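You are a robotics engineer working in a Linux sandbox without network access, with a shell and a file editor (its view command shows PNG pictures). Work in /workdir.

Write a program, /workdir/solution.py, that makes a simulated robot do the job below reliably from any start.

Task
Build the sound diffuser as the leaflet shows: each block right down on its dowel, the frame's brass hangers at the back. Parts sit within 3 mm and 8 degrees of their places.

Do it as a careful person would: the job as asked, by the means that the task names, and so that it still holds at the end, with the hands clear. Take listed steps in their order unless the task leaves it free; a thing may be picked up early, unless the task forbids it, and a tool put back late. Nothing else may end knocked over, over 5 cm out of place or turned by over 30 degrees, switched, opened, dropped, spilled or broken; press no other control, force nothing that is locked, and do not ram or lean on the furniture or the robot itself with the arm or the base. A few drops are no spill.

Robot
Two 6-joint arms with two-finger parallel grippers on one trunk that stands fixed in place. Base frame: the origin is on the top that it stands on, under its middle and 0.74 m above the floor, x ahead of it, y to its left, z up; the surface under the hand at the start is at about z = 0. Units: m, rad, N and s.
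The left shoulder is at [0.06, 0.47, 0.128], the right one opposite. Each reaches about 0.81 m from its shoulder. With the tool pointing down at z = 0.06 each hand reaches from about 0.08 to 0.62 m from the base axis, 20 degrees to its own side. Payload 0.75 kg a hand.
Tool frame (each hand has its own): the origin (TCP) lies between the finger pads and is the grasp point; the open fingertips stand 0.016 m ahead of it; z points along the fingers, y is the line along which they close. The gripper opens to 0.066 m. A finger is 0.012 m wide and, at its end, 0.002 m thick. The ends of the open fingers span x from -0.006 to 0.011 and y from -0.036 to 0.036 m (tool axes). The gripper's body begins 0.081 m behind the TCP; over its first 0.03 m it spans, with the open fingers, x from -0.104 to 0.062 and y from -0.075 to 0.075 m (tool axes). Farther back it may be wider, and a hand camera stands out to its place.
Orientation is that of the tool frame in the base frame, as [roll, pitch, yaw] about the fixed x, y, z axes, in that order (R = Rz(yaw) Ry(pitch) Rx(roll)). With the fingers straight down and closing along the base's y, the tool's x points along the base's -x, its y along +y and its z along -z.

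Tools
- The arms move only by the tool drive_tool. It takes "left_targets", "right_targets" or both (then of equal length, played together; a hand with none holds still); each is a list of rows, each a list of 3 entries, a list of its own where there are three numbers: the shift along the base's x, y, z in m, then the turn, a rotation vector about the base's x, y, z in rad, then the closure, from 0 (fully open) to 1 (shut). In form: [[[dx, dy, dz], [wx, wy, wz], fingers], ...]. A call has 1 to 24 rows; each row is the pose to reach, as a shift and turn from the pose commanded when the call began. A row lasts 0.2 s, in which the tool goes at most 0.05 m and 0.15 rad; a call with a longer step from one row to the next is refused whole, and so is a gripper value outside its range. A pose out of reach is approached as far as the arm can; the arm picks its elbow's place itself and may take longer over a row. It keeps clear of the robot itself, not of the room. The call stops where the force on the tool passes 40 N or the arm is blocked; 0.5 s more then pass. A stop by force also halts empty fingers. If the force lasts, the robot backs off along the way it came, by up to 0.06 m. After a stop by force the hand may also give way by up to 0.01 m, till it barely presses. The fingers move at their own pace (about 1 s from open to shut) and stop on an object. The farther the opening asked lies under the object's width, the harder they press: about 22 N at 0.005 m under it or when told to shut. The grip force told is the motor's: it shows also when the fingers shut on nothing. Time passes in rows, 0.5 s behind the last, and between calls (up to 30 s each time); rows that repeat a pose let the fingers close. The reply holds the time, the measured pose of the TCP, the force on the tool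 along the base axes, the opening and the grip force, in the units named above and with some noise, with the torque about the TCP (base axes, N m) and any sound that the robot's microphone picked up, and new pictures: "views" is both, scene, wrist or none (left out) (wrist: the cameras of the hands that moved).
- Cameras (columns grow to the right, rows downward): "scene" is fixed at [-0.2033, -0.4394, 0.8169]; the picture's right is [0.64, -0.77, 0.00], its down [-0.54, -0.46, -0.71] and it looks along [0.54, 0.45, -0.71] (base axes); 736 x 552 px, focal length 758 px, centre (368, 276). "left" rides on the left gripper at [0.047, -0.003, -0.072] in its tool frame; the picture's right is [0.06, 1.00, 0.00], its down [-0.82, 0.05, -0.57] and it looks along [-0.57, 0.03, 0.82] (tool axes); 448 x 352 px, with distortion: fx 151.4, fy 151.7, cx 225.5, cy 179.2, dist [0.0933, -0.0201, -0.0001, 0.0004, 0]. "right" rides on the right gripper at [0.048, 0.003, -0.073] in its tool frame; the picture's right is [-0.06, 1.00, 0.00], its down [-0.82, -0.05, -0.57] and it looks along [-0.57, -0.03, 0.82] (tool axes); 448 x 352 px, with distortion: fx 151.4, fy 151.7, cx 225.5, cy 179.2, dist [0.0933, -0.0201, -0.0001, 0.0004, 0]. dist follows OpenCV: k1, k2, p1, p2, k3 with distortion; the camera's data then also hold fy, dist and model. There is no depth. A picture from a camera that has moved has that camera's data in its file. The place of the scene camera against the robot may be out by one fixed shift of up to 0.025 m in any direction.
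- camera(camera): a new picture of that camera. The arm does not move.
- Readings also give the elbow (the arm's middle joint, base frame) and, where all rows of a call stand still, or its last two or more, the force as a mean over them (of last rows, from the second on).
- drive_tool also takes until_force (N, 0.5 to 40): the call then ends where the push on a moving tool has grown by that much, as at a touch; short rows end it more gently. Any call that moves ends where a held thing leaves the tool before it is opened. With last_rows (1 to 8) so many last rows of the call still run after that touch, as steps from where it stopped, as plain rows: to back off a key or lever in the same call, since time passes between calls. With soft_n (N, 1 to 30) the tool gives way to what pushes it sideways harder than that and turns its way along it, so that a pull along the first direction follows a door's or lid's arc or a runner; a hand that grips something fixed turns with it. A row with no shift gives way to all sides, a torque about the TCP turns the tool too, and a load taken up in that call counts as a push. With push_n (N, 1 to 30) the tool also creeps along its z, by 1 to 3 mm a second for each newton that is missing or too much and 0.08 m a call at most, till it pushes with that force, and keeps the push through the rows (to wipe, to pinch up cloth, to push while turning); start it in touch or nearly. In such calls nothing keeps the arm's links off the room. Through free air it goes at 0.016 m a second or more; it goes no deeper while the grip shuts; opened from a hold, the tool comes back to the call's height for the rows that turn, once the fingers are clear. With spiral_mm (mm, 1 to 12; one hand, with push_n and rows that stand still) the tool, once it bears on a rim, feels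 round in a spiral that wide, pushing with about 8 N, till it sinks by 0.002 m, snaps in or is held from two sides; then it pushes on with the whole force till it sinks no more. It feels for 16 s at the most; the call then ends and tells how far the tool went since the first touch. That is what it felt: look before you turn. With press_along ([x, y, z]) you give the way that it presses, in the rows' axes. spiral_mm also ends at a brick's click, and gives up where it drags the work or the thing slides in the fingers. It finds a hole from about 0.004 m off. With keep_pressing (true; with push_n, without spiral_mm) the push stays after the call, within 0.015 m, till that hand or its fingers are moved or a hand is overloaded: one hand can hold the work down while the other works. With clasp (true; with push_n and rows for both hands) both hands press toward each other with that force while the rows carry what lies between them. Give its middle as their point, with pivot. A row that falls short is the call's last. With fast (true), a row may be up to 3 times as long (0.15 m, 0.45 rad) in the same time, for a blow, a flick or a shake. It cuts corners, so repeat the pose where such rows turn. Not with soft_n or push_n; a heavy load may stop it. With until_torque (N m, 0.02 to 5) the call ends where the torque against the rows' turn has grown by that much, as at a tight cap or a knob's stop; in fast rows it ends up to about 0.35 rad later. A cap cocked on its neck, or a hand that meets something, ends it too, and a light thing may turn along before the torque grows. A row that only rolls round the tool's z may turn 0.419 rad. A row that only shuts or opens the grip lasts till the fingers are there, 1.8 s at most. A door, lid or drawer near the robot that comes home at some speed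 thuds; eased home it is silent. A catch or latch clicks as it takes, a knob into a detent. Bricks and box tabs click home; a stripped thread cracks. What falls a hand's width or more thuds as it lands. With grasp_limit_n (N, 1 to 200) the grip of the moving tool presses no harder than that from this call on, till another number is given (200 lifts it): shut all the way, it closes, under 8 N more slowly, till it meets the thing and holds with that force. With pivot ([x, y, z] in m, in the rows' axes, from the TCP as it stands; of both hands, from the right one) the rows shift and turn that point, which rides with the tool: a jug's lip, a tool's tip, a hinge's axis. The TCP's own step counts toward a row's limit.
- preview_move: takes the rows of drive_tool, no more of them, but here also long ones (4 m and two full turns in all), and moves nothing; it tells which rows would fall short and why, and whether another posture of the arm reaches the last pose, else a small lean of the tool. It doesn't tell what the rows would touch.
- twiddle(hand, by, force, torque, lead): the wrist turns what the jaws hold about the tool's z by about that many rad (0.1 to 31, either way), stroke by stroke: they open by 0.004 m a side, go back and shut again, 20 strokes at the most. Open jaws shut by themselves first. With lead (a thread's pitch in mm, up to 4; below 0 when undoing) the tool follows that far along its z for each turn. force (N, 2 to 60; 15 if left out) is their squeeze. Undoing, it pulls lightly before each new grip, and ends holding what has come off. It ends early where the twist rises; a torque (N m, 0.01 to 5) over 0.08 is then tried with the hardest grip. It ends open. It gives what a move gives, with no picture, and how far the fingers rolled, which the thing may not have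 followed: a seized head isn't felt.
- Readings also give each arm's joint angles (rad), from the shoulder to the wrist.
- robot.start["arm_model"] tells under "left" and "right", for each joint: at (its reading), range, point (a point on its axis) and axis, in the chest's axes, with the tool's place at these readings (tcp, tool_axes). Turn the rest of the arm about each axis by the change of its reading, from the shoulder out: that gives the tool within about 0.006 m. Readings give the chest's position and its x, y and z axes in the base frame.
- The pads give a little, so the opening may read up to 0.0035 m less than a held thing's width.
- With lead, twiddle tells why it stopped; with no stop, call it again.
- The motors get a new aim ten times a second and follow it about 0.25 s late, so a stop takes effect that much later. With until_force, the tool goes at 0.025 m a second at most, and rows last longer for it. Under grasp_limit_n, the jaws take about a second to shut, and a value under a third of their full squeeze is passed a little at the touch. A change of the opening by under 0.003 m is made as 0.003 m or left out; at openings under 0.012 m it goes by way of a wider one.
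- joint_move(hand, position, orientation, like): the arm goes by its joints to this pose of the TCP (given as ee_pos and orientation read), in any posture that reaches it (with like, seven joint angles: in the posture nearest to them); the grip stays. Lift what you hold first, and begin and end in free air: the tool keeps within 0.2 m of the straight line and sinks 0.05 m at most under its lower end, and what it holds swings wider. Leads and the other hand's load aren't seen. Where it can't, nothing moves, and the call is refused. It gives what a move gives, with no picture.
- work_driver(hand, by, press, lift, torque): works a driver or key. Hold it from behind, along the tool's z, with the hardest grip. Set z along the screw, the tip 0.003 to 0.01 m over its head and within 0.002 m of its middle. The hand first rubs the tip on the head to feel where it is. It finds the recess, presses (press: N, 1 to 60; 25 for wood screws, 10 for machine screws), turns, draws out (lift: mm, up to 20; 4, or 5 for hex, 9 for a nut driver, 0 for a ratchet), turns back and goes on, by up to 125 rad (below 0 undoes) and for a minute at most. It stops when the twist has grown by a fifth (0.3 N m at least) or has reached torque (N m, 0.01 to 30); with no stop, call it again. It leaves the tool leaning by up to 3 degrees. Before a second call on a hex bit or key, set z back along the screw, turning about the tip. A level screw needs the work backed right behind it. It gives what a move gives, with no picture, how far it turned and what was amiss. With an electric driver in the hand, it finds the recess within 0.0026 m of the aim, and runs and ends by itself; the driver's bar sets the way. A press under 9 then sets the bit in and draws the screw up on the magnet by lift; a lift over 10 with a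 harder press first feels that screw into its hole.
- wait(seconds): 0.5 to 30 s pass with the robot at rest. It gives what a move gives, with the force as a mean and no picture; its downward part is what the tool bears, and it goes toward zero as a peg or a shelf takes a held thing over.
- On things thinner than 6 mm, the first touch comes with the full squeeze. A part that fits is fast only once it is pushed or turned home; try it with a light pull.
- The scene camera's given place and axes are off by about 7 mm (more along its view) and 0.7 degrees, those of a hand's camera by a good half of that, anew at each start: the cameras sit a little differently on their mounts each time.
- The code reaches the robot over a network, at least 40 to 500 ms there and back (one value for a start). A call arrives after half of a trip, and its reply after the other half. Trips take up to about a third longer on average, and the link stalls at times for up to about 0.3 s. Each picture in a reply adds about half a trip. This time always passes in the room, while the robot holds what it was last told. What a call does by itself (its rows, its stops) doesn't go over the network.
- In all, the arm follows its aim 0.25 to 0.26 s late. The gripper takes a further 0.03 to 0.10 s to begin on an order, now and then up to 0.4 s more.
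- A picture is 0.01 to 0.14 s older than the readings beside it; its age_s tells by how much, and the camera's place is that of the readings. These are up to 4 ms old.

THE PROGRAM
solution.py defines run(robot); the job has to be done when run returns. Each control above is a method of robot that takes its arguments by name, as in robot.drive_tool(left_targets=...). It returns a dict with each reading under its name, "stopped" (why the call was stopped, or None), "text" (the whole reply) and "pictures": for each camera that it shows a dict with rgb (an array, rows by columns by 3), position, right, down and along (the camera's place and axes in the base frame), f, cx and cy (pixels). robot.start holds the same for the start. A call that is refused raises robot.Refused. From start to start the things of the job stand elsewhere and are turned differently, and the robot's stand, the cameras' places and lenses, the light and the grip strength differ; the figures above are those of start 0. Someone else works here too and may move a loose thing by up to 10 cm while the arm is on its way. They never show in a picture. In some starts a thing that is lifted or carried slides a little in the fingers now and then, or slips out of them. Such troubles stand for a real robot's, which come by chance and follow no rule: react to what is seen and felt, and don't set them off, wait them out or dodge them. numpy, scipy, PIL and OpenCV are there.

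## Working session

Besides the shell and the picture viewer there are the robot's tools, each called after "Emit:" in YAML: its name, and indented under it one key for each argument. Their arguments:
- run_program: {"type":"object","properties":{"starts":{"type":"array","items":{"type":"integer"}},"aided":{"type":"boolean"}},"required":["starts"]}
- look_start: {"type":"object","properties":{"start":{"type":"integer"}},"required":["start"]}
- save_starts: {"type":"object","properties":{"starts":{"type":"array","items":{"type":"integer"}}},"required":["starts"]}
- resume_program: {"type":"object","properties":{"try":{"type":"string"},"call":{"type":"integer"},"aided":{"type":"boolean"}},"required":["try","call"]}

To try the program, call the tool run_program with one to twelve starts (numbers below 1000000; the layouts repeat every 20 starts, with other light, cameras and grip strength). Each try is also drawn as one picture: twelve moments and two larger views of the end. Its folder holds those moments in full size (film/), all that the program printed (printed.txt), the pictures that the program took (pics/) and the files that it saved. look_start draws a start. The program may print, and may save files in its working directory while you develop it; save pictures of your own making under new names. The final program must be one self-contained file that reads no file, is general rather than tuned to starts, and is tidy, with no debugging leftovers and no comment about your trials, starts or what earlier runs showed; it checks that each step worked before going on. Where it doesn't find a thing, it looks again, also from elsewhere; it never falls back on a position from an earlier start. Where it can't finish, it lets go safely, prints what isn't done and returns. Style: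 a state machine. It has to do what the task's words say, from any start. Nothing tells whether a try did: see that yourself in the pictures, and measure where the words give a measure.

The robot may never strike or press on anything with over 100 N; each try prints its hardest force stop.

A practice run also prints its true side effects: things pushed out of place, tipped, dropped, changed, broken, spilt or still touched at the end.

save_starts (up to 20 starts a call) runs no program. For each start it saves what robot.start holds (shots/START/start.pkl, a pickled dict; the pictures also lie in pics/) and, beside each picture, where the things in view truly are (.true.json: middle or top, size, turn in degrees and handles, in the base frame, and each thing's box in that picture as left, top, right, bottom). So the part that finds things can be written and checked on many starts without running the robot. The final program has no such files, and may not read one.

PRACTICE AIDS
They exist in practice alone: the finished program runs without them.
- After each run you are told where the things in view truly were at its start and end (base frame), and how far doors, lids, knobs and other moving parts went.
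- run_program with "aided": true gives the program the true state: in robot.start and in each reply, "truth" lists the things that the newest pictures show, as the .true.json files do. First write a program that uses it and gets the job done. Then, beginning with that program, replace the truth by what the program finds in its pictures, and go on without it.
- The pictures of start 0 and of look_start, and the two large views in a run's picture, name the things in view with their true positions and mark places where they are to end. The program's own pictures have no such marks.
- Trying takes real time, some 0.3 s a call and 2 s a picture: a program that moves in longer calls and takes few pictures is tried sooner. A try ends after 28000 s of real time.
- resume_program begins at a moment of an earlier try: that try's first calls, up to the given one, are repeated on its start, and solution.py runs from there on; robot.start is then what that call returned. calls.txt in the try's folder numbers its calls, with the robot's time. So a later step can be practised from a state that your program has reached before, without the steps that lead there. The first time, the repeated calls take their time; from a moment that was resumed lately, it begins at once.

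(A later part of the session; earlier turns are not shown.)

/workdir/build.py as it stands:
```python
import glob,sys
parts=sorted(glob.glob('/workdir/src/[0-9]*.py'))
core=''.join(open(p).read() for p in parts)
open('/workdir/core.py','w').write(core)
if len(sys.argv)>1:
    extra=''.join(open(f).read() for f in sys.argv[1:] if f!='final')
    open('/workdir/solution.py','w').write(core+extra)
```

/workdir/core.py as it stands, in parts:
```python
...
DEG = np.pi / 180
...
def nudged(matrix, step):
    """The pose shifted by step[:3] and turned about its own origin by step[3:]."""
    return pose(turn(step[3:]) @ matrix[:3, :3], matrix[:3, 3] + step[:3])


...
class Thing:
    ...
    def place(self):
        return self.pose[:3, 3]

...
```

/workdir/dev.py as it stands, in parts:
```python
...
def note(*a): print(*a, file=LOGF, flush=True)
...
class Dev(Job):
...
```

```bash
cd /workdir; python3 brief.py 034_start5 034_start6 034_start12 034_start17 | cut -c1-330
```

```text
runs/034_start5
  c95 t233 L M [325 460 4] -> (0, 1) l15 d195 !!approach another block is not where it was ex X [396 461 56] FOUND [396 461 56] axis [-0 -0 1] n 6 F 3.9 m 92
  c116 t285 L M [325 319 4] -> (1, 3) l15 d160 DROP M 4 16 [290 228 182] !!bring dropped ex M [319 334 37] FOUND [322 339 23] axis [0.19 0.98 0.02] n 10 F 4.3 m 74
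  c129 t0 L M [322 339 23] -> [29 -6 0] shove ex M [350 336 19] ex M [346 325 19] FOUND [348 334 23] axis [0.18 0.98 0.01] n 14 F 5.0 m 49
  c168 t438 R M [ 328 -241 4] -> (2, 4) l15 d160 DROP M 8 16 [276 -51 179] !!bring dropped ex M [ 255 -201 13] FOUND [ 254 -191 24] axis [-0.69 -0.72 -0 ] n 9 F 6.6 m 89
  c180 t483 R M [ 273 -171 24] -> [122 0 19] l80 d216 n 8 F 7.5 m 96
  c191 t533 R M [123 0 19] -> [150 0 0] l60 d258 n 8 F 5.6 m 100
  c216 t600 L L [394 320 4] -> [150 0 0] l15 d270 n 9 F 11.7 m 82
  c227 t639 L M [342 307 22] -> [111 81 19] l100 d334 n 8 F 13.1 m 94
  c238 t682 L M [110 80 19] -> [149 81 19] l80 d216 n 8 F 9.6 m 85
  c249 t730 L M [148 80 19] -> [130 100 0] l40 d272 n 8 F 11.7 m 90
  c260 t760 R M [130 99 1] -> (1, 3) l22 d195 DROP M 3 11 [217 46 220] !!bring dropped ex M [142 86 31] FOUND [142 87 27] axis [0.02 0 1 ] n 11 F 6.7 m 92
  c313 t881 R L [ 327 -100 4] -> (2, 3) l30 d160 DROP L 12 17 [260 64 183] !!bring dropped ex L [184 19 8] ex L [194 12 42] FOUND [187 20 19] axis [-0.65 0.76 -0.01] n 13 F 7.5 m 15
  c328 t0 R L [187 20 19] -> [-23 -20 0] shove ex L [168 2 13] FOUND [167 3 19] axis [-0.64 0.77 -0 ] n 10 F 9.1 m 80
  c357 t0 R L [167 3 20] -> [-19 23 0] shove ex L [151 24 16] FOUND [151 23 19] axis [-0.63 0.77 0 ] n 10 F 7.6 m 100
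  c386 t0 R L [151 23 19] -> [-23 -19 0] shove ex L [132 7 12] FOUND [131 7 19] axis [-0.64 0.77 0 ] n 10 F 10.0 m 100
  c397 t1122 R L [156 -24 19] -> [110 -80 19] l120 d263 n 9 F 9.0 m 86
  c409 t1171 R L [110 -81 20] -> [150 -80 0] l50 d382 n 8 F 5.5 m 94
  c440 t1257 L X [395 392 3] -> (0, 0) l15 d270 DROP X 7 14 [341 230 200] !!bring dropped ex X [381 369 32] FOUND [382 377 22] axis [-0.25 0.97 -0.02] n 9 F 4.8 m 95
  c451 t0 L X [382 377 22] -> [-29 -7 0] shove ex X [368 374 36] FOUND [370 375 22] axis [-0.25 0.97 -0.02] n 10 F 12.4 m 83
  c484 t0 L X [371 374 22] -> [-7 29 0] shove ex X [362 396 25] FOUND [363 397 22] axis [-0.25 0.97 -0 ] n 10 F 4.5 m 82
  c517 t0 L X [363 398 20] -> [-7 29 0] shove ex X [356 418 26] FOUND [357 419 22] axis [-0.25 0.97 -0 ] n 10 F 5.1 m 97
  c528 t1500 L X [370 368 22] -> [150 -80 0] l40 d197 n 9 F 4.7 m 67
  c559 t1585 R X [ 398 -239 4] -> [150 -80 0] l15 d270 n 9 F 10.6 m 90
  c570 t1612 L X [150 -80 1] -> (1, 2) l22 d195 DROP X 9 12 [291 119 249] !!bring dropped ex X [293 88 143] ex X [271 164 139] ex X [274 160 174] ex X [349 41 137] ex X [310 41 168] ex X [330 9 141] ex X [277 198 111] ex X [301 167 138] ex X [262 177 152] ex X [304 140 152] ex X [299 50 130] ex X [461 22 104] ex X [316 174 162] 
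  c601 t0 L X [115 45 19] -> [-22 21 0] shove ex X [95 64 13] FOUND [97 62 19] axis [-0.71 0.7 0.01] n 10 F 7.0 m 95
  c613 t1774 L X [134 25 19] -> [150 -20 0] l50 d250 n 9 F 3.9 m 91
  seats 18 worst [1.2, 1.5, 0.7, 0.8, 1.2, 0.9] Fmax 19.9 min* [15, 49, 66] == finish call 647 t 1860 real 2703 cpu 394
runs/034_start6
  c20 t71 R S [ 154 -342 5] -> (2, 5) l22 d160 DROP S 5 29 [ 140 -311 99] !!bring dropped ex S [ 144 -332 22] FOUND [ 145 -332 21] axis [0 0 1] n 11 F 6.1 m 96
  c84 t230 L S [155 284 4] -> (2, 2) l15 d160 DROP S 27 29 [145 43 118] !!bring dropped ex S [ 192 -113 47] ex S [222 -14 70] ex S [152 -97 70] ex S [149 -88 64] ex S [275 136 27] ex S [156 204 28] FOUND [159 206 23] axis [ 0.71 -0.7 0 ] n 16 F 10.0 m 96
  c103 t0 L S [159 206 23] -> [-21 21 0] shove ex S [141 224 20] FOUND [141 223 23] axis [ 0.72 -0.69 0.01] n 10 F 7.7 m 88
  c114 t350 L S [130 233 23] -> [330 -15 19] l80 d91 n 8 F 12.4 m 91
  c125 t391 L S [330 -16 19] -> [330 -60 0] l40 d147 n 8 F 6.3 m 82
  c149 t454 R M [ 225 -275 4] -> (0, 5) l8 d195 DROP M 5 12 [ 226 -143 162] !!bring dropped ex M [ 216 -262 32] FOUND [ 216 -262 32] axis [-0 0 1] n 10 F 6.1 m 95
  c247 t688 L L [294 209 3] -> (0, 2) l0 d270 DROP L 5 9 [222 32 188] !!bring dropped ex L [280 140 24] ex L [268 114 49] FOUND [276 131 43] axis [0 0.21 0.98] n 11 F 7.0 m 44
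  c346 t926 L X [291 367 3] -> (0, 0) l15 d270 DROP X 5 17 [245 324 232] !!bring dropped ex X [236 284 19] FOUND [234 286 23] axis [-0.48 -0.88 0 ] ex X [308 206 17] FOUND [303 210 27] axis [ 0.1 -0.99 0.1 ] n 12 F 6.4 m 92
  c360 t0 L X [233 287 22] -> [ 26 -14 0] shove ex X [255 277 20] FOUND [255 275 22] axis [-0.47 -0.88 0.02] n 10 F 6.1 m 100
  c371 t1012 L X [280 321 21] -> [330 0 0] l50 d182 n 8 F 5.0 m 93
  c404 t0 L X [303 211 26] -> [30 3 0] shove ex X [331 216 31] FOUND [331 214 31] axis [ 0.19 -0.98 0 ] n 10 F 6.2 m 99
  c415 t1134 L X [321 265 30] -> [330 0 0] l40 d522 n 8 F 5.9 m 85
  seats 18 worst [0.6, 1.4, 0.5, 0.5, 1.0, 0.6] Fmax 16.2 min* [44, 64, 74] == finish call 445 t 1217 real 1824 cpu 194
runs/034_start12
  c30 t82 R S [ 256 -203 5] -> (1, 4) l8 d195 DROP S 2 16 [ 263 -168 142] !!bring dropped ex S [ 257 -199 21] FOUND [ 257 -199 20] axis [-0 0.01 1 ] n 12 F 7.3 m 99
  c130 t272 L M [327 255 3] -> (1, 3) l15 d160 DROP M 11 16 [317 50 135] !!bring dropped ex M [452 143 15] FOUND [450 143 18] axis [-0.95 0.3 -0 ] n 10 F 10.2 m 89
  c142 t0 L M [450 143 18] -> [ -9 -29 0] shove ex M [449 116 9] FOUND [441 117 18] axis [-0.96 0.29 -0.01] n 11 F 7.0 m 49
  c170 t0 L M [440 118 18] -> [ -9 -29 0] shove ex M [432 94 29] FOUND [433 94 19] axis [-0.96 0.29 -0.01] n 11 F 6.4 m 19
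  c200 t0 L M [432 94 18] -> [ -9 -29 0] shove ex M [425 71 26] FOUND [425 71 18] axis [-0.96 0.29 -0.01] n 11 F 6.6 m 14
  c213 t488 L M [452 63 18] -> [150 -28 19] l80 d216 n 8 F 8.9 m 91
  c223 t527 L M [150 -28 19] -> [110 120 0] l60 d288 n 8 F 8.3 m 95
  c322 t730 R X [ 392 -281 4] -> (0, 4) l30 d270 DROP X 10 16 [355 -29 231] !!bring dropped ex X [ 288 -222 24] FOUND [ 288 -224 21] axis [-0.61 -0.79 -0 ] n 9 F 8.6 m 81
  c333 t0 R X [ 288 -224 21] -> [-18 -24 0] shove ex X [ 274 -243 18] FOUND [ 273 -242 21] axis [-0.62 -0.79 -0 ] n 10 F 7.6 m 83
  c364 t0 R X [ 273 -242 21] -> [ 24 -19 0] shove ex X [ 296 -256 18] FOUND [ 293 -256 23] axis [-0.62 -0.79 -0.01] n 10 F 6.6 m 92
  c397 t0 R X [ 293 -256 23] -> [ 24 -19 0] shove ex X [ 312 -269 26] FOUND [ 313 -266 23] axis [-0.77 -0.64 -0 ] n 10 F 7.7 m 97
  c408 t934 L X [396 400 3] -> (2, 1) l15 d270 DROP X 4 12 [305 231 242] !!bring dropped ex X [369 366 53] FOUND [368 364 55] axis [ 0 -0 1] n 11 F 6.2 m 86
  c440 t0 R X [ 313 -265 23] -> [-23 -19 0] shove ex X [ 284 -272 15] FOUND [ 283 -273 23] axis [-0.9 -0.44 -0 ] n 10 F 6.9 m 88
  c452 t1030 R X [ 330 -250 23] -> [150 -60 0] l50 d507 n 8 F 8.2 m 90
  c463 t1059 L X [150 -59 -0] -> (1, 2) l15 d195 ok n 27 F 11.6 m 74
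  seats 18 worst [1.0, 1.0, 0.7, 0.9, 1.4, 0.5] Fmax 15.2 min* [14, 19, 49] == finish call 493 t 1122 real 1729 cpu 187
runs/034_start17
  c114 t257 L M [343 297 4] -> (1, 3) l15 d160 DROP M 8 12 [315 88 127] !!bring dropped ex M [482 234 21] FOUND [483 235 19] axis [-0.94 -0.35 -0.01] n 16 F 5.4 m 53
  c132 t0 L M [483 235 19] -> [ 10 -28 0] shove ex M [496 209 18] FOUND [493 209 19] axis [-0.94 -0.34 -0.01] n 11 F 6.5 m 57
  c144 t340 R M [ 333 -175 4] -> (0, 5) l22 d195 !!bring right arm was stopped: stopped in row 11 (right hand ex M [ 288 -193 32] FOUND [ 289 -193 32] axis [-0 -0 -1] n 10 F 6.8 m 94
  c169 t0 L M [493 209 19] -> [-10 28 0] shove ex M [487 230 23] FOUND [489 231 19] axis [-0.98 -0.2 -0 ] n 11 F 6.8 m 52
  c182 t435 L M [516 236 19] -> [110 120 0] l50 d143 n 9 F 11.4 m 95
  c195 t470 L M [110 119 1] -> (1, 3) l15 d160 DROP M 2 11 [196 141 173] !!bring dropped ex M [112 120 28] FOUND [112 121 28] axis [ 0.01 -0 1 ] n 9 F 4.5 m 94
  c221 t0 R M [ 289 -193 31] -> [28 11 0] shove ex M [ 297 -190 32] FOUND [ 297 -190 31] axis [ 0 -0 -1] n 10 F 8.2 m 95
  c232 t558 R M [ 297 -190 59] -> [150 -28 19] l120 d262 n 8 F 5.7 m 98
  c242 t599 L M [150 -26 20] -> [150 -60 0] l60 d258 n 10 F 4.5 m 90
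  c287 t701 R L [ 406 -175 4] -> (2, 3) l22 d160 !!grasp right arm was stopped: stopped in row 4 (right hand) ex L [ 409 -175 42] FOUND [ 409 -176 44] axis [-0 0 1] n 9 F 6.8 m 96
  c331 t795 L L [400 311 4] -> (0, 2) l0 d270 DROP L 5 11 [350 157 207] !!bring dropped ex L [348 310 51] FOUND [349 331 22] axis [-0.01 1 -0 ] n 9 F 5.2 m 76
  c342 t0 L L [349 331 22] -> [-0 30 0] shove ex L [350 354 25] FOUND [349 354 22] axis [-0.01 1 0 ] n 11 F 4.4 m 36
  c356 t868 L L [349 314 22] -> [150 -40 19] l90 d530 n 8 F 4.8 m 93
  c367 t912 L L [150 -40 18] -> [150 -60 0] l60 d288 n 8 F 4.7 m 97
  c418 t1031 L X [399 383 4] -> (2, 1) l15 d270 DROP X 9 11 [274 162 217] !!bring dropped ex X [299 288 35] FOUND [300 292 28] axis [-0.12 0.99 -0.1 ] n 9 F 4.6 m 94
  c429 t0 L X [300 292 28] -> [-30 -4 0] shove ex X [274 293 39] FOUND [273 294 28] axis [ 0.06 0.99 -0.1 ] n 10 F 4.2 m 80
  c461 t0 L X [273 294 28] -> [-30 2 0] shove ex X [250 298 21] FOUND [249 299 28] axis [ 0.24 0.97 -0.09] n 10 F 4.4 m 92
  c472 t1171 L X [236 248 33] -> [150 0 0] l40 d197 n 8 F 3.3 m 77
  c484 t1211 L X [150 1 0] -> (2, 1) l15 d270 DROP X 5 13 [188 130 256] !!bring dropped ex X [184 69 54] FOUND [211 59 51] axis [0.67 0.1 0.73] n 9 F 5.2 m 47
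  c496 t1248 L X [176 53 13] -> [130 0 0] l40 d612 n 9 F 5.0 m 90
  c529 t1320 R X [ 405 -243 4] -> [130 0 0] l15 d270 n 10 F 8.9 m 95
  seats 18 worst [1.0, 0.9, 0.5, 1.1, 0.9, 0.6] Fmax 17.3 min* [23, 36, 47] == finish call 562 t 1394 real 2083 cpu 261
```

```bash
cd /workdir && rm -rf src_v5 && cp -r src src_v5 && python3 build.py dev.py cfg0.py; df -h /workdir | tail -1; du -sh runs
```

```text
/dev/vda        252G   16G   66G  20% /
14G	runs
```

Emit:
run_program:
  starts: [2011,2012,2013,2014,2015,2016,2017,2018,2019,2029,2025,2023]
  aided: true

```text
start 2011: the program ran to its end; ended at 694 s after 316 calls; force stops 0; side effects: none; picture: runs/035_start2011/film.png
truly, at the start (base frame, m): diffuser frame middle [0.31, 0.113, 0.016], turned -96.0 degrees; extra long block middle [0.402, 0.461, 0.057], turned -89.0 degrees; extra long block middle [0.395, -0.097, 0.057], turned -94.0 degrees; extra long block middle [0.401, 0.392, 0.057], turned -87.0 degrees; long block middle [0.398, -0.167, 0.044], turned -94.0 degrees; long block middle [0.399, 0.32, 0.044], turned -95.0 degrees; extra long block middle [0.399, -0.235, 0.057], turned -90.0 degrees; medium block middle [0.331, 0.459, 0.032], turned -93.0 degrees; long block middle [0.326, -0.098, 0.044], turned -91.0 degrees; long block middle [0.33, 0.389, 0.044], turned -96.0 degrees; medium block middle [0.325, -0.17, 0.032], turned -94.0 degrees; medium block middle [0.331, 0.319, 0.032], turned -86.0 degrees; medium block middle [0.328, -0.239, 0.032], turned -86.0 degrees; medium block middle [0.258, 0.458, 0.032], turned -94.0 degrees; short block middle [0.262, -0.089, 0.019], turned 39.0 degrees; short block middle [0.259, 0.39, 0.019], turned -86.0 degrees
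truly, at the end (base frame, m): diffuser frame middle [0.31, 0.113, 0.016], turned -96.0 degrees; extra long block middle [0.264, 0.176, 0.068], turned -96.0 degrees; extra long block middle [0.331, 0.051, 0.068], turned -96.0 degrees; extra long block middle [0.346, 0.207, 0.068], turned -96.0 degrees; long block middle [0.256, 0.098, 0.055], turned -96.0 degrees; long block middle [0.339, 0.129, 0.055], turned -96.0 degrees; extra long block middle [0.299, 0.133, 0.068], turned -5.0 degrees; medium block middle [0.296, 0.095, 0.043], turned 175.0 degrees; long block middle [0.288, 0.017, 0.055], turned -96.0 degrees; long block middle [0.303, 0.172, 0.055], turned -96.0 degrees; medium block middle [0.327, 0.012, 0.043], turned -6.0 degrees; medium block middle [0.342, 0.168, 0.043], turned -96.0 degrees; medium block middle [0.252, 0.059, 0.043], turned -6.0 degrees; medium block middle [0.268, 0.216, 0.043], turned -96.0 degrees; short block middle [0.335, 0.091, 0.03], turned 84.0 degrees; short block middle [0.307, 0.211, 0.03], turned 174.0 degrees
Setback: the block is not where it seemed to be
The diffuser is built.
seated 18 calls 316

start 2012: the program ran to its end; ended at 792 s after 349 calls; force stops 0; side effects: none; picture: runs/035_start2012/film.png
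truly, at the start (base frame, m): diffuser frame middle [0.33, 0.06, 0.016], turned -90.0 degrees; extra long block middle [0.394, 0.397, 0.057], turned -88.0 degrees; extra long block middle [0.4, -0.144, 0.057], turned -99.0 degrees; extra long block middle [0.394, 0.328, 0.057], turned -87.0 degrees; long block middle [0.398, -0.213, 0.044], turned -99.0 degrees; long block middle [0.393, 0.257, 0.044], turned -94.0 degrees; extra long block middle [0.392, -0.281, 0.057], turned -96.0 degrees; medium block middle [0.324, 0.395, 0.032], turned -92.0 degrees; long block middle [0.332, -0.138, 0.044], turned -96.0 degrees; long block middle [0.323, 0.325, 0.044], turned -95.0 degrees; medium block middle [0.325, -0.21, 0.032], turned -99.0 degrees; medium block middle [0.325, 0.255, 0.032], turned -86.0 degrees; medium block middle [0.321, -0.279, 0.032], turned -91.0 degrees; medium block middle [0.251, 0.393, 0.032], turned -94.0 degrees; short block middle [0.262, -0.134, 0.019], turned -95.0 degrees; short block middle [0.252, 0.325, 0.019], turned -85.0 degrees
truly, at the end (base frame, m): diffuser frame middle [0.33, 0.06, 0.016], turned -90.0 degrees; extra long block middle [0.278, 0.119, 0.068], turned -89.0 degrees; extra long block middle [0.317, 0.08, 0.068], turned -90.0 degrees; extra long block middle [0.357, 0.158, 0.068], turned -90.0 degrees; long block middle [0.278, 0.041, 0.055], turned -90.0 degrees; long block middle [0.356, 0.08, 0.055], turned -90.0 degrees; extra long block middle [0.357, 0.002, 0.068], turned 0.0 degrees; medium block middle [0.357, 0.119, 0.043], turned -90.0 degrees; long block middle [0.318, -0.038, 0.055], turned -89.0 degrees; long block middle [0.317, 0.119, 0.055], turned -90.0 degrees; medium block middle [0.278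, 0.001, 0.043], turned -90.0 degrees; medium block middle [0.317, 0.04, 0.043], turned 180.0 degrees; medium block middle [0.357, -0.038, 0.043], turned 0.0 degrees; medium block middle [0.278, 0.158, 0.043], turned -89.0 degrees; short block middle [0.357, 0.041, 0.03], turned 0.0 degrees; short block middle [0.318, 0.158, 0.03], turned -180.0 degrees
The diffuser is built.
seated 18 calls 349

start 2013: the program ran to its end; ended at 728 s after 352 calls; force stops 0; side effects: none; picture: runs/035_start2013/film.png
truly, at the start (base frame, m): diffuser frame middle [0.26, 0.127, 0.016], turned -100.0 degrees; extra long block middle [0.348, 0.478, 0.057], turned -89.0 degrees; extra long block middle [0.347, -0.079, 0.057], turned -94.0 degrees; extra long block middle [0.347, 0.409, 0.057], turned -88.0 degrees; long block middle [0.351, -0.149, 0.044], turned -94.0 degrees; long block middle [0.345, 0.337, 0.044], turned -95.0 degrees; extra long block middle [0.352, -0.217, 0.057], turned -90.0 degrees; medium block middle [0.278, 0.477, 0.032], turned -93.0 degrees; long block middle [0.278, -0.08, 0.044], turned -91.0 degrees; long block middle [0.276, 0.406, 0.044], turned -96.0 degrees; medium block middle [0.278, -0.152, 0.032], turned -94.0 degrees; medium block middle [0.277, 0.336, 0.032], turned -87.0 degrees; medium block middle [0.281, -0.221, 0.032], turned -85.0 degrees; medium block middle [0.205, 0.476, 0.032], turned -94.0 degrees; short block middle [0.208, -0.083, 0.019], turned -90.0 degrees; short block middle [0.205, 0.408, 0.019], turned -86.0 degrees
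truly, at the end (base frame, m): diffuser frame middle [0.261, 0.127, 0.016], turned -101.0 degrees; extra long block middle [0.22, 0.194, 0.068], turned -102.0 degrees; extra long block middle [0.276, 0.064, 0.068], turned -101.0 degrees; extra long block middle [0.304, 0.218, 0.068], turned -101.0 degrees; long block middle [0.205, 0.117, 0.055], turned -100.0 degrees; long block middle [0.29, 0.141, 0.055], turned 79.0 degrees; extra long block middle [0.252, 0.148, 0.068], turned 170.0 degrees; medium block middle [0.244, 0.11, 0.043], turned 169.0 degrees; long block middle [0.23, 0.033, 0.055], turned -100.0 degrees; long block middle [0.259, 0.187, 0.055], turned -101.0 degrees; medium block middle [0.269, 0.025, 0.043], turned -100.0 degrees; medium block middle [0.297, 0.18, 0.043], turned -100.0 degrees; medium block middle [0.198, 0.078, 0.043], turned -10.0 degrees; medium block middle [0.228, 0.232, 0.043], turned -101.0 degrees; short block middle [0.192, 0.04, 0.03], turned -10.0 degrees; short block middle [0.266, 0.225, 0.03], turned 169.0 degrees
Setback: the left arm was stopped: stopped in row 12 (left hand): the held thing left the tool; the commanded pose is now the measured one
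The diffuser is built.
seated 18 calls 352

start 2014: the program ran to its end; ended at 773 s after 310 calls; force stops 0; side effects: none; picture: runs/035_start2014/film.png
truly, at the start (base frame, m): diffuser frame middle [0.28, 0.06, 0.016], turned -90.0 degrees; extra long block middle [0.348, 0.405, 0.057], turned -87.0 degrees; extra long block middle [0.352, -0.142, 0.057], turned -99.0 degrees; extra long block middle [0.35, 0.336, 0.057], turned -85.0 degrees; long block middle [0.35, -0.212, 0.044], turned -99.0 degrees; long block middle [0.351, 0.265, 0.044], turned -92.0 degrees; extra long block middle [0.346, -0.28, 0.057], turned -95.0 degrees; medium block middle [0.278, 0.401, 0.032], turned -91.0 degrees; long block middle [0.283, -0.137, 0.044], turned -96.0 degrees; long block middle [0.279, 0.33, 0.044], turned -94.0 degrees; medium block middle [0.277, -0.209, 0.032], turned -99.0 degrees; medium block middle [0.283, 0.261, 0.032], turned -84.0 degrees; medium block middle [0.275, -0.278, 0.032], turned -90.0 degrees; medium block middle [0.205, 0.397, 0.032], turned -92.0 degrees; short block middle [0.214, -0.134, 0.019], turned -95.0 degrees; short block middle [0.208, 0.329, 0.019], turned -84.0 degrees
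truly, at the end (base frame, m): diffuser frame middle [0.28, 0.06, 0.016], turned -90.0 degrees; extra long block middle [0.307, 0.158, 0.068], turned -90.0 degrees; extra long block middle [0.267, 0.08, 0.068], turned -90.0 degrees; extra long block middle [0.228, 0.119, 0.068], turned -89.0 degrees; long block middle [0.228, 0.04, 0.055], turned -90.0 degrees; long block middle [0.307, 0.08, 0.055], turned -90.0 degrees; extra long block middle [0.306, 0.001, 0.068], turned 0.0 degrees; medium block middle [0.307, 0.119, 0.043], turned -180.0 degrees; long block middle [0.267, -0.038, 0.055], turned -90.0 degrees; long block middle [0.267, 0.119, 0.055], turned -90.0 degrees; medium block middle [0.228, 0.001, 0.043], turned -90.0 degrees; medium block middle [0.267, 0.04, 0.043], turned 180.0 degrees; medium block middle [0.306, -0.038, 0.043], turned 0.0 degrees; medium block middle [0.228, 0.158, 0.043], turned -90.0 degrees; short block middle [0.306, 0.041, 0.03], turned 0.0 degrees; short block middle [0.267, 0.158, 0.03], turned -180.0 degrees
Setback: the right arm was stopped: stopped in row 4 (right hand): the held thing left the tool; the commanded pose is now the measured one
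The diffuser is built.
seated 18 calls 310

start 2015: the program ran to its end; ended at 713 s after 323 calls; force stops 0; side effects: none; picture: runs/035_start2015/film.png
truly, at the start (base frame, m): diffuser frame middle [0.319, 0.104, 0.016], turned -93.0 degrees; extra long block middle [0.402, 0.461, 0.057], turned -89.0 degrees; extra long block middle [0.399, -0.1, 0.057], turned -95.0 degrees; extra long block middle [0.401, 0.392, 0.057], turned -87.0 degrees; long block middle [0.402, -0.17, 0.044], turned -95.0 degrees; long block middle [0.399, 0.32, 0.044], turned -95.0 degrees; extra long block middle [0.401, -0.238, 0.057], turned -92.0 degrees; medium block middle [0.331, 0.459, 0.032], turned -93.0 degrees; long block middle [0.331, -0.099, 0.044], turned -93.0 degrees; long block middle [0.33, 0.389, 0.044], turned -96.0 degrees; medium block middle [0.337, -0.161, 0.032], turned -129.0 degrees; medium block middle [0.33, 0.307, 0.032], turned 113.0 degrees; medium block middle [0.338, -0.227, 0.032], turned 29.0 degrees; medium block middle [0.258, 0.458, 0.032], turned -94.0 degrees; short block middle [0.261, -0.1, 0.019], turned -91.0 degrees; short block middle [0.259, 0.39, 0.019], turned -86.0 degrees
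truly, at the end (base frame, m): diffuser frame middle [0.319, 0.104, 0.016], turned -93.0 degrees; extra long block middle [0.27, 0.165, 0.068], turned -92.0 degrees; extra long block middle [0.342, 0.044, 0.068], turned -93.0 degrees; extra long block middle [0.35, 0.2, 0.068], turned -93.0 degrees; long block middle [0.266, 0.087, 0.055], turned -93.0 degrees; long block middle [0.346, 0.122, 0.055], turned -93.0 degrees; extra long block middle [0.307, 0.124, 0.068], turned -3.0 degrees; medium block middle [0.305, 0.084, 0.043], turned 177.0 degrees; long block middle [0.301, 0.007, 0.055], turned -92.0 degrees; long block middle [0.309, 0.163, 0.055], turned -94.0 degrees; medium block middle [0.34, 0.004, 0.043], turned -93.0 degrees; medium block middle [0.348, 0.161, 0.043], turned 87.0 degrees; medium block middle [0.264, 0.047, 0.043], turned 87.0 degrees; medium block middle [0.272, 0.204, 0.043], turned -93.0 degrees; short block middle [0.303, 0.046, 0.03], turned -3.0 degrees; short block middle [0.311, 0.202, 0.03], turned 177.0 degrees
Setback: another block is not where it was
The diffuser is built.
seated 18 calls 323

start 2016: the program ran to its end; ended at 873 s after 353 calls; force stops 0; side effects: none; picture: runs/035_start2016/film.png
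truly, at the start (base frame, m): diffuser frame middle [0.261, 0.051, 0.016], turned -85.0 degrees; extra long block middle [0.334, 0.396, 0.057], turned -88.0 degrees; extra long block middle [0.349, -0.15, 0.057], turned -95.0 degrees; extra long block middle [0.335, 0.327, 0.057], turned -86.0 degrees; long block middle [0.352, -0.22, 0.044], turned -95.0 degrees; long block middle [0.335, 0.256, 0.044], turned -94.0 degrees; extra long block middle [0.34, -0.283, 0.057], turned -52.0 degrees; medium block middle [0.264, 0.393, 0.032], turned -92.0 degrees; long block middle [0.273, -0.139, 0.044], turned 14.0 degrees; long block middle [0.264, 0.323, 0.044], turned -95.0 degrees; medium block middle [0.279, -0.222, 0.032], turned -95.0 degrees; medium block middle [0.257, 0.241, 0.032], turned -129.0 degrees; medium block middle [0.28, -0.29, 0.032], turned -87.0 degrees; medium block middle [0.191, 0.391, 0.032], turned -93.0 degrees; short block middle [0.211, -0.15, 0.019], turned -91.0 degrees; short block middle [0.193, 0.322, 0.019], turned -85.0 degrees
truly, at the end (base frame, m): diffuser frame middle [0.261, 0.051, 0.016], turned -85.0 degrees; extra long block middle [0.278, 0.151, 0.068], turned -175.0 degrees; extra long block middle [0.247, 0.07, 0.068], turned 5.0 degrees; extra long block middle [0.204, 0.105, 0.068], turned -85.0 degrees; long block middle [0.211, 0.027, 0.055], turned -84.0 degrees; long block middle [0.286, 0.073, 0.055], turned -84.0 degrees; extra long block middle [0.293, -0.004, 0.068], turned 5.0 degrees; medium block middle [0.25, 0.03, 0.043], turned -175.0 degrees; long block middle [0.258, -0.047, 0.055], turned 5.0 degrees; long block middle [0.243, 0.109, 0.055], turned -84.0 degrees; medium block middle [0.297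, -0.044, 0.043], turned 6.0 degrees; medium block middle [0.215, -0.012, 0.043], turned 6.0 degrees; medium block middle [0.201, 0.144, 0.043], turned -85.0 degrees; short block middle [0.289, 0.035, 0.03], turned 6.0 degrees; short block middle [0.254, -0.008, 0.03], turned 5.0 degrees; short block middle [0.208, 0.066, 0.03], turned -85.0 degrees
Setback: the right arm was stopped: stopped in row 5 (right hand): the held thing left the tool; the commanded pose is now the measured one
Setback: the block is not in the fingers as it was
Setback: the right arm was stopped: stopped in row 11 (right hand): the held thing left the tool; the commanded pose is now the measured one
Setback: the block is not where it seemed to be
The diffuser is built.
seated 18 calls 353

start 2017: the program ran to its end; ended at 653 s after 314 calls; force stops 0; side effects: none; picture: runs/035_start2017/film.png
truly, at the start (base frame, m): diffuser frame middle [0.323, 0.112, 0.016], turned -86.0 degrees; extra long block middle [0.39, 0.456, 0.057], turned -86.0 degrees; extra long block middle [0.399, -0.101, 0.057], turned -95.0 degrees; extra long block middle [0.393, 0.387, 0.057], turned -85.0 degrees; long block middle [0.402, -0.17, 0.044], turned -95.0 degrees; long block middle [0.394, 0.315, 0.044], turned -92.0 degrees; extra long block middle [0.401, -0.238, 0.057], turned -92.0 degrees; medium block middle [0.32, 0.451, 0.032], turned -90.0 degrees; long block middle [0.331, -0.1, 0.044], turned -93.0 degrees; long block middle [0.322, 0.38, 0.044], turned -93.0 degrees; medium block middle [0.329, -0.172, 0.032], turned -95.0 degrees; medium block middle [0.337, 0.3, 0.032], turned 63.0 degrees; medium block middle [0.33, -0.24, 0.032], turned -87.0 degrees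; medium block middle [0.247, 0.447, 0.032], turned -92.0 degrees; short block middle [0.261, -0.1, 0.019], turned -91.0 degrees; short block middle [0.251, 0.379, 0.019], turned -83.0 degrees
truly, at the end (base frame, m): diffuser frame middle [0.323, 0.112, 0.016], turned -86.0 degrees; extra long block middle [0.343, 0.211, 0.068], turned -86.0 degrees; extra long block middle [0.353, 0.055, 0.068], turned -87.0 degrees; extra long block middle [0.267, 0.167, 0.068], turned -85.0 degrees; long block middle [0.272, 0.089, 0.055], turned -86.0 degrees; long block middle [0.348, 0.133, 0.055], turned -86.0 degrees; extra long block middle [0.309, 0.13, 0.068], turned 4.0 degrees; medium block middle [0.345, 0.172, 0.043], turned -176.0 degrees; long block middle [0.316, 0.013, 0.055], turned -86.0 degrees; long block middle [0.306, 0.17, 0.055], turned -86.0 degrees; medium block middle [0.356, 0.015, 0.043], turned 4.0 degrees; medium block middle [0.311, 0.091, 0.043], turned 3.0 degrees; medium block middle [0.275, 0.049, 0.043], turned 4.0 degrees; medium block middle [0.265, 0.206, 0.043], turned -86.0 degrees; short block middle [0.27, 0.128, 0.03], turned 4.0 degrees; short block middle [0.304, 0.208, 0.03], turned -176.0 degrees
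The diffuser is built.
seated 18 calls 314

start 2018: the program ran to its end; ended at 739 s after 338 calls; force stops 0; side effects: none; picture: runs/035_start2018/film.png
truly, at the start (base frame, m): diffuser frame middle [0.329, 0.104, 0.016], turned -83.0 degrees; extra long block middle [0.402, 0.461, 0.057], turned -89.0 degrees; extra long block middle [0.393, -0.1, 0.057], turned -96.0 degrees; extra long block middle [0.401, 0.392, 0.057], turned -87.0 degrees; long block middle [0.395, -0.17, 0.044], turned -96.0 degrees; long block middle [0.399, 0.32, 0.044], turned -95.0 degrees; extra long block middle [0.393, -0.238, 0.057], turned -93.0 degrees; medium block middle [0.331, 0.459, 0.032], turned -93.0 degrees; long block middle [0.325, -0.098, 0.044], turned -93.0 degrees; long block middle [0.33, 0.389, 0.044], turned -96.0 degrees; medium block middle [0.322, -0.17, 0.032], turned -96.0 degrees; medium block middle [0.341, 0.308, 0.032], turned -21.0 degrees; medium block middle [0.322, -0.239, 0.032], turned -88.0 degrees; medium block middle [0.258, 0.458, 0.032], turned -94.0 degrees; short block middle [0.255, -0.097, 0.019], turned -92.0 degrees; short block middle [0.259, 0.39, 0.019], turned -86.0 degrees
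truly, at the end (base frame, m): diffuser frame middle [0.329, 0.104, 0.016], turned -83.0 degrees; extra long block middle [0.27, 0.156, 0.068], turned -82.0 degrees; extra long block middle [0.314, 0.122, 0.068], turned -83.0 degrees; extra long block middle [0.343, 0.205, 0.068], turned -172.0 degrees; long block middle [0.28, 0.079, 0.055], turned -83.0 degrees; long block middle [0.352, 0.127, 0.055], turned -83.0 degrees; extra long block middle [0.362, 0.05, 0.068], turned 7.0 degrees; medium block middle [0.348, 0.166, 0.043], turned -173.0 degrees; long block middle [0.329, 0.006, 0.055], turned -83.0 degrees; long block middle [0.309, 0.161, 0.055], turned -82.0 degrees; medium block middle [0.284, 0.039, 0.043], turned -82.0 degrees; medium block middle [0.319, 0.083, 0.043], turned -83.0 degrees; medium block middle [0.367, 0.01, 0.043], turned 97.0 degrees; medium block middle [0.265, 0.195, 0.043], turned -83.0 degrees; short block middle [0.275, 0.117, 0.03], turned 7.0 degrees; short block middle [0.304, 0.2, 0.03], turned -173.0 degrees
Setback: another block is not where it was
Setback: the right arm was stopped: stopped in row 4 (right hand): the held thing left the tool; the commanded pose is now the measured one
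The diffuser is built.
seated 18 calls 338

start 2019: the program ran to its end; ended at 681 s after 310 calls; force stops 0; side effects: none; picture: runs/035_start2019/film.png
truly, at the start (base frame, m): diffuser frame middle [0.302, 0.108, 0.016], turned -90.0 degrees; extra long block middle [0.394, 0.464, 0.057], turned -88.0 degrees; extra long block middle [0.4, -0.104, 0.057], turned -96.0 degrees; extra long block middle [0.395, 0.395, 0.057], turned -86.0 degrees; long block middle [0.401, -0.174, 0.044], turned -96.0 degrees; long block middle [0.395, 0.324, 0.044], turned -93.0 degrees; extra long block middle [0.399, -0.242, 0.057], turned -93.0 degrees; medium block middle [0.323, 0.461, 0.032], turned -92.0 degrees; long block middle [0.331, -0.102, 0.044], turned -94.0 degrees; long block middle [0.324, 0.39, 0.044], turned -94.0 degrees; medium block middle [0.328, -0.174, 0.032], turned -96.0 degrees; medium block middle [0.327, 0.321, 0.032], turned -85.0 degrees; medium block middle [0.328, -0.243, 0.032], turned -88.0 degrees; medium block middle [0.25, 0.458, 0.032], turned -93.0 degrees; short block middle [0.262, -0.101, 0.019], turned -92.0 degrees; short block middle [0.253, 0.39, 0.019], turned -85.0 degrees
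truly, at the end (base frame, m): diffuser frame middle [0.302, 0.108, 0.016], turned -90.0 degrees; extra long block middle [0.327, 0.206, 0.068], turned -179.0 degrees; extra long block middle [0.289, 0.128, 0.068], turned -89.0 degrees; extra long block middle [0.25, 0.167, 0.068], turned -89.0 degrees; long block middle [0.25, 0.089, 0.055], turned -89.0 degrees; long block middle [0.329, 0.128, 0.055], turned -90.0 degrees; extra long block middle [0.329, 0.05, 0.068], turned 0.0 degrees; medium block middle [0.328, 0.168, 0.043], turned -180.0 degrees; long block middle [0.29, 0.011, 0.055], turned -89.0 degrees; long block middle [0.289, 0.167, 0.055], turned -90.0 degrees; medium block middle [0.25, 0.049, 0.043], turned 1.0 degrees; medium block middle [0.29, 0.088, 0.043], turned -180.0 degrees; medium block middle [0.329, 0.01, 0.043], turned 1.0 degrees; medium block middle [0.249, 0.206, 0.043], turned -90.0 degrees; short block middle [0.328, 0.089, 0.03], turned 1.0 degrees; short block middle [0.289, 0.206, 0.03], turned -179.0 degrees
Setback: another block is not where it was
The diffuser is built.
seated 18 calls 310

start 2029: the program ran to its end; ended at 691 s after 304 calls; force stops 0; side effects: none; picture: runs/035_start2029/film.png
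truly, at the start (base frame, m): diffuser frame middle [0.322, 0.102, 0.016], turned -92.0 degrees; extra long block middle [0.387, 0.463, 0.057], turned -85.0 degrees; extra long block middle [0.399, -0.101, 0.057], turned -95.0 degrees; extra long block middle [0.392, 0.394, 0.057], turned -83.0 degrees; long block middle [0.402, -0.17, 0.044], turned -95.0 degrees; long block middle [0.396, 0.323, 0.044], turned -90.0 degrees; extra long block middle [0.401, -0.238, 0.057], turned -92.0 degrees; medium block middle [0.317, 0.456, 0.032], turned -89.0 degrees; long block middle [0.317, -0.101, 0.044], turned 7.0 degrees; long block middle [0.321, 0.385, 0.044], turned -91.0 degrees; medium block middle [0.329, -0.172, 0.032], turned -95.0 degrees; medium block middle [0.328, 0.316, 0.032], turned -82.0 degrees; medium block middle [0.336, -0.256, 0.032], turned 73.0 degrees; medium block middle [0.245, 0.449, 0.032], turned -90.0 degrees; short block middle [0.261, -0.1, 0.019], turned -91.0 degrees; short block middle [0.25, 0.381, 0.019], turned -82.0 degrees
truly, at the end (base frame, m): diffuser frame middle [0.322, 0.102, 0.016], turned -92.0 degrees; extra long block middle [0.353, 0.198, 0.068], turned -92.0 degrees; extra long block middle [0.31, 0.122, 0.068], turned -92.0 degrees; extra long block middle [0.272, 0.163, 0.068], turned -93.0 degrees; long block middle [0.269, 0.085, 0.055], turned -92.0 degrees; long block middle [0.349, 0.12, 0.055], turned -92.0 degrees; extra long block middle [0.346, 0.042, 0.068], turned -2.0 degrees; medium block middle [0.351, 0.159, 0.043], turned -93.0 degrees; long block middle [0.305, 0.005, 0.055], turned -92.0 degrees; long block middle [0.312, 0.161, 0.055], turned -92.0 degrees; medium block middle [0.344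, 0.003, 0.043], turned 178.0 degrees; medium block middle [0.309, 0.083, 0.043], turned 178.0 degrees; medium block middle [0.267, 0.045, 0.043], turned 178.0 degrees; medium block middle [0.274, 0.202, 0.043], turned -92.0 degrees; short block middle [0.348, 0.082, 0.03], turned -2.0 degrees; short block middle [0.314, 0.2, 0.03], turned 178.0 degrees
The diffuser is built.
seated 18 calls 304

start 2025: the program ran to its end; ended at 663 s after 317 calls; force stops 0; side effects: none; picture: runs/035_start2025/film.png
truly, at the start (base frame, m): diffuser frame middle [0.311, 0.101, 0.016], turned -81.0 degrees; extra long block middle [0.402, 0.461, 0.057], turned -89.0 degrees; extra long block middle [0.399, -0.101, 0.057], turned -95.0 degrees; extra long block middle [0.401, 0.392, 0.057], turned -87.0 degrees; long block middle [0.402, -0.17, 0.044], turned -95.0 degrees; long block middle [0.399, 0.32, 0.044], turned -95.0 degrees; extra long block middle [0.401, -0.238, 0.057], turned -92.0 degrees; medium block middle [0.331, 0.459, 0.032], turned -93.0 degrees; long block middle [0.331, -0.1, 0.044], turned -93.0 degrees; long block middle [0.33, 0.389, 0.044], turned -96.0 degrees; medium block middle [0.329, -0.172, 0.032], turned -95.0 degrees; medium block middle [0.331, 0.319, 0.032], turned -86.0 degrees; medium block middle [0.33, -0.24, 0.032], turned -87.0 degrees; medium block middle [0.258, 0.458, 0.032], turned -94.0 degrees; short block middle [0.261, -0.1, 0.019], turned -91.0 degrees; short block middle [0.259, 0.39, 0.019], turned -86.0 degrees
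truly, at the end (base frame, m): diffuser frame middle [0.311, 0.101, 0.016], turned -81.0 degrees; extra long block middle [0.25, 0.152, 0.068], turned -81.0 degrees; extra long block middle [0.346, 0.048, 0.068], turned -81.0 degrees; extra long block middle [0.322, 0.202, 0.068], turned -171.0 degrees; long block middle [0.262, 0.074, 0.055], turned -81.0 degrees; long block middle [0.333, 0.125, 0.055], turned -81.0 degrees; extra long block middle [0.295, 0.119, 0.068], turned 8.0 degrees; medium block middle [0.328, 0.164, 0.043], turned -171.0 degrees; long block middle [0.313, 0.003, 0.055], turned -81.0 degrees; long block middle [0.289, 0.158, 0.055], turned -82.0 degrees; medium block middle [0.351, 0.008, 0.043], turned 9.0 degrees; medium block middle [0.301, 0.08, 0.043], turned -171.0 degrees; medium block middle [0.268, 0.035, 0.043], turned 9.0 degrees; medium block middle [0.244, 0.191, 0.043], turned -82.0 degrees; short block middle [0.307, 0.042, 0.03], turned 9.0 degrees; short block middle [0.283, 0.196, 0.03], turned -171.0 degrees
Setback: the left arm was stopped: stopped in row 7 (left hand): the held thing left the tool; the commanded pose is now the measured one
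The diffuser is built.
seated 18 calls 317

start 2023: the program ran to its end; ended at 670 s after 325 calls; force stops 0; side effects: none; picture: runs/035_start2023/film.png
truly, at the start (base frame, m): diffuser frame middle [0.327, 0.118, 0.016], turned -82.0 degrees; extra long block middle [0.402, 0.461, 0.057], turned -89.0 degrees; extra long block middle [0.4, -0.106, 0.057], turned -98.0 degrees; extra long block middle [0.401, 0.392, 0.057], turned -87.0 degrees; long block middle [0.399, -0.175, 0.044], turned -98.0 degrees; long block middle [0.399, 0.32, 0.044], turned -95.0 degrees; extra long block middle [0.41, -0.252, 0.057], turned 167.0 degrees; medium block middle [0.331, 0.459, 0.032], turned -93.0 degrees; long block middle [0.332, -0.101, 0.044], turned -95.0 degrees; long block middle [0.33, 0.389, 0.044], turned -96.0 degrees; medium block middle [0.326, -0.173, 0.032], turned -98.0 degrees; medium block middle [0.331, 0.319, 0.032], turned -86.0 degrees; medium block middle [0.324, -0.242, 0.032], turned -90.0 degrees; medium block middle [0.258, 0.458, 0.032], turned -94.0 degrees; short block middle [0.262, -0.098, 0.019], turned -94.0 degrees; short block middle [0.259, 0.39, 0.019], turned -86.0 degrees
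truly, at the end (base frame, m): diffuser frame middle [0.327, 0.118, 0.016], turned -82.0 degrees; extra long block middle [0.266, 0.168, 0.068], turned -83.0 degrees; extra long block middle [0.311, 0.135, 0.068], turned -82.0 degrees; extra long block middle [0.339, 0.219, 0.068], turned -171.0 degrees; long block middle [0.278, 0.091, 0.055], turned -81.0 degrees; long block middle [0.35, 0.141, 0.055], turned -82.0 degrees; extra long block middle [0.361, 0.063, 0.068], turned -82.0 degrees; medium block middle [0.317, 0.097, 0.043], turned -172.0 degrees; long block middle [0.328, 0.019, 0.055], turned -82.0 degrees; long block middle [0.305, 0.175, 0.055], turned -82.0 degrees; medium block middle [0.284, 0.052, 0.043], turned -82.0 degrees; medium block middle [0.344, 0.18, 0.043], turned -172.0 degrees; medium block middle [0.367, 0.025, 0.043], turned 8.0 degrees; medium block middle [0.261, 0.208, 0.043], turned -82.0 degrees; short block middle [0.272, 0.13, 0.03], turned 8.0 degrees; short block middle [0.3, 0.213, 0.03], turned -171.0 degrees
The diffuser is built.
seated 18 calls 325
```

```bash
cd /workdir; python3 brief.py runs/035_* | cut -c1-260
```

```text
runs/035_start2011
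  c110 t251 L M [335 458 4] -> (1, 3) l15 d160 !!approach block is not where it seemed to be ex M [265 438 32] FOUND [265 438 32] axis [ 0 -0 1] n 6 F 4.5 m 4
  c284 t617 R X [ 402 -238 4] -> [130 40 0] l15 d270 n 8 F 8.0 m 96
  seats 18 worst [1.2, 1.3, 1.1, 1.0, 1.0, 1.0] Fmax 16.9 min* [4, 65, 69] == finish call 315 t 691 real 1241 cpu 85
runs/035_start2012
  c307 t693 R X [ 400 -143 4] -> [150 0 0] l15 d270 n 8 F 10.0 m 95
  c317 t717 L X [150 0 -0] -> (1, 2) l15 d195 ok n 28 F 11.6 m 81
  seats 18 worst [0.8, 0.9, 0.8, 0.7, 1.1, 0.8] Fmax 16.5 min* [76, 79, 81] == finish call 348 t 788 real 1363 cpu 78
runs/035_start2013
  c66 t148 L S [202 409 3] -> (1, 0) l0 d195 ok n 10 F 23.3 m 81
  c78 t176 L S [203 339 4] -> (2, 2) l8 d195 !!bring left arm was stopped: stopped in row 12 (left hand): ex S [216 172 40] FOUND [216 172 40] axis [0.01 0.72 0.69] n 11 F 5.5 m 32
  c315 t643 R X [ 353 -215 4] -> [110 -20 0] l0 d270 n 10 F 7.3 m 94
  seats 18 worst [0.9, 1.0, 0.8, 0.7, 1.0, 1.1] Fmax 23.3 min* [32, 72, 73] == finish call 351 t 725 real 1373 cpu 93
runs/035_start2014
  c278 t688 R X [ 361 -142 4] -> (1, 2) l30 d195 !!grasp right arm was stopped: stopped in row 4 (right hand) ex X [ 361 -143 56] FOUND [ 362 -142 56] axis [0 0 1] n 9 F 8.1 m 86
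  seats 18 worst [1.1, 1.6, 1.1, 1.1, 1.0, 0.8] Fmax 15.9 min* [67, 72, 78] == finish call 309 t 769 real 1346 cpu 82
runs/035_start2015
  c22 t70 R S [ 254 -240 6] -> (2, 5) l15 d160 !!approach another block is not where it was ex X [ 398 -240 54] FOUND [ 396 -240 56] axis [-0 0 1] n 6 F 6.4 m 88
  c289 t634 R X [ 396 -240 4] -> [130 0 0] l15 d270 n 9 F 8.6 m 95
  seats 18 worst [1.3, 1.5, 1.0, 1.0, 0.9, 0.9] Fmax 16.6 min* [56, 65, 66] == finish call 322 t 710 real 1273 cpu 90
runs/035_start2016
  c269 t604 R X [ 346 -152 4] -> (1, 2) l30 d160 !!bring right arm was stopped: stopped in row 5 (right hand) ex X [ 340 -229 8] FOUND [ 334 -220 23] axis [ 0.17 -0.98 0 ] n 9 F 8.5 m 95
  c279 t635 R X [ 325 -169 23] -> [110 0 0] l30 d161 !!bring block is not in fingers as it was !!bring right arm was stopped: stopped in row 11 (right hand ex X [ 78 -83 13] ex X [ 86 -70 48] ex X [ 79 -79 14] FOUND [ 78 -79 19] axis [0.86 0.52 0.01] n 17 F 11
  c298 t704 R X [ 33 -106 19] -> [ 57 -160 19] l140 d899 n 9 F 7.4 m 91
  c310 t753 R X [ 58 -160 18] -> [110 80 0] l40 d197 !!grasp block is not where it seemed to be ex X [ 106 -158 14] FOUND [ 109 -158 20] axis [1 0 0.01] n 8 F 7.9 m 60
  c321 t795 R X [ 56 -158 19] -> [110 -60 0] l50 d289 n 8 F 5.4 m 91
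  seats 18 worst [0.6, 0.9, 0.7, 0.7, 1.1, 0.5] Fmax 15.4 min* [13, 60, 71] == finish call 352 t 869 real 1428 cpu 135
runs/035_start2017
  c280 t579 R X [ 405 -243 4] -> [150 0 0] l15 d270 n 8 F 11.9 m 94
  seats 18 worst [0.7, 0.8, 0.7, 0.8, 0.7, 0.5] Fmax 16.2 min* [67, 68, 76] == finish call 313 t 650 real 1263 cpu 77
runs/035_start2018
  c19 t60 R S [ 241 -239 5] -> (2, 5) l15 d160 !!approach another block is not where it was ex M [ 288 -224 32] FOUND [ 288 -224 32] axis [-0.01 0 1 ] n 6 F 6.4 m 97
  c154 t350 R M [ 313 -172 4] -> (2, 4) l22 d160 !!grasp right arm was stopped: stopped in row 4 (right hand) ex M [ 309 -171 33] FOUND [ 310 -171 32] axis [-0 0 1] n 9 F 6.9 m 95
  c301 t657 R X [ 385 -102 4] -> [150 0 0] l15 d270 n 9 F 10.0 m 95
  seats 18 worst [0.9, 1.2, 0.7, 1.0, 1.2, 0.7] Fmax 15.5 min* [61, 66, 69] == finish call 337 t 735 real 1296 cpu 90
runs/035_start2019
  c81 t190 L M [246 458 4] -> (2, 0) l8 d270 !!approach another block is not where it was ex X [389 464 57] FOUND [390 464 56] axis [-0 0 1] n 6 F 3.6 m 97
  c88 t212 L M [246 458 4] -> (2, 0) l8 d270 ok n 11 F 20.4 m 88
  c278 t606 R X [ 396 -105 4] -> [130 0 0] l15 d270 n 8 F 10.7 m 97
  seats 18 worst [1.5, 0.9, 0.8, 0.6, 1.0, 0.4] Fmax 20.4 min* [68, 69, 72] == finish call 309 t 677 real 1246 cpu 85
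runs/035_start2023
  c261 t530 R X [ 401 -112 4] -> [150 0 0] l15 d270 n 10 F 10.1 m 94
  c294 t600 R X [ 409 -258 4] -> [150 0 0] l15 d270 n 9 F 8.5 m 96
  seats 18 worst [0.8, 0.8, 0.7, 0.9, 1.3, 0.6] Fmax 15.9 min* [67, 69, 75] == finish call 324 t 666 real 1291 cpu 86
runs/035_start2025
  c112 t248 L M [325 320 4] -> (1, 3) l15 d160 !!bring left arm was stopped: stopped in row 7 (left hand):  ex M [289 280 37] FOUND [289 279 39] axis [-0 -0 1] n 9 F 4.9 m 95
  c285 t591 R X [ 400 -238 4] -> [150 0 0] l15 d270 n 8 F 9.5 m 95
  seats 18 worst [0.9, 1.8, 0.8, 1.3, 0.9, 1.0] Fmax 18.1 min* [65, 67, 71] == finish call 316 t 659 real 1234 cpu 85
runs/035_start2029
  c269 t610 R X [ 400 -106 4] -> [150 0 0] l15 d270 n 9 F 9.6 m 96
  seats 18 worst [0.9, 0.9, 0.7, 0.7, 1.3, 0.9] Fmax 15.1 min* [56, 57, 65] == finish call 303 t 687 real 1245 cpu 81
```

```bash
cd /workdir && cat > exp11.py <<'EOF'
# the frame is elsewhere than believed
class Exp(Dev):
    rnd = None; done = ()
    def bring(s):
        if s.rnd is None: s.rnd = np.random.default_rng(3 + int(s.frame.place[0] * 1e4))
        k = len(s.frame.seated)
        if k in (0, 3, 7, 11, 15) and k not in s.done and s.cell:
            s.done += (k,)
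            a = np.pi + s.rnd.uniform(-.6, .6); d = s.rnd.uniform(.02, .1); w = s.rnd.uniform(-.25, .25)
            s.frame.local = nudged(s.frame.local, np.r_[d * np.cos(a), d * np.sin(a), 0, 0, 0, w])
            note('   DROP frame %.0f mm %.0f deg' % (d * 1e3, w / DEG))
        return Dev.bring(s)
JOB = Exp
EOF
python3 build.py dev.py exp11.py
```

```text
(no output)
```

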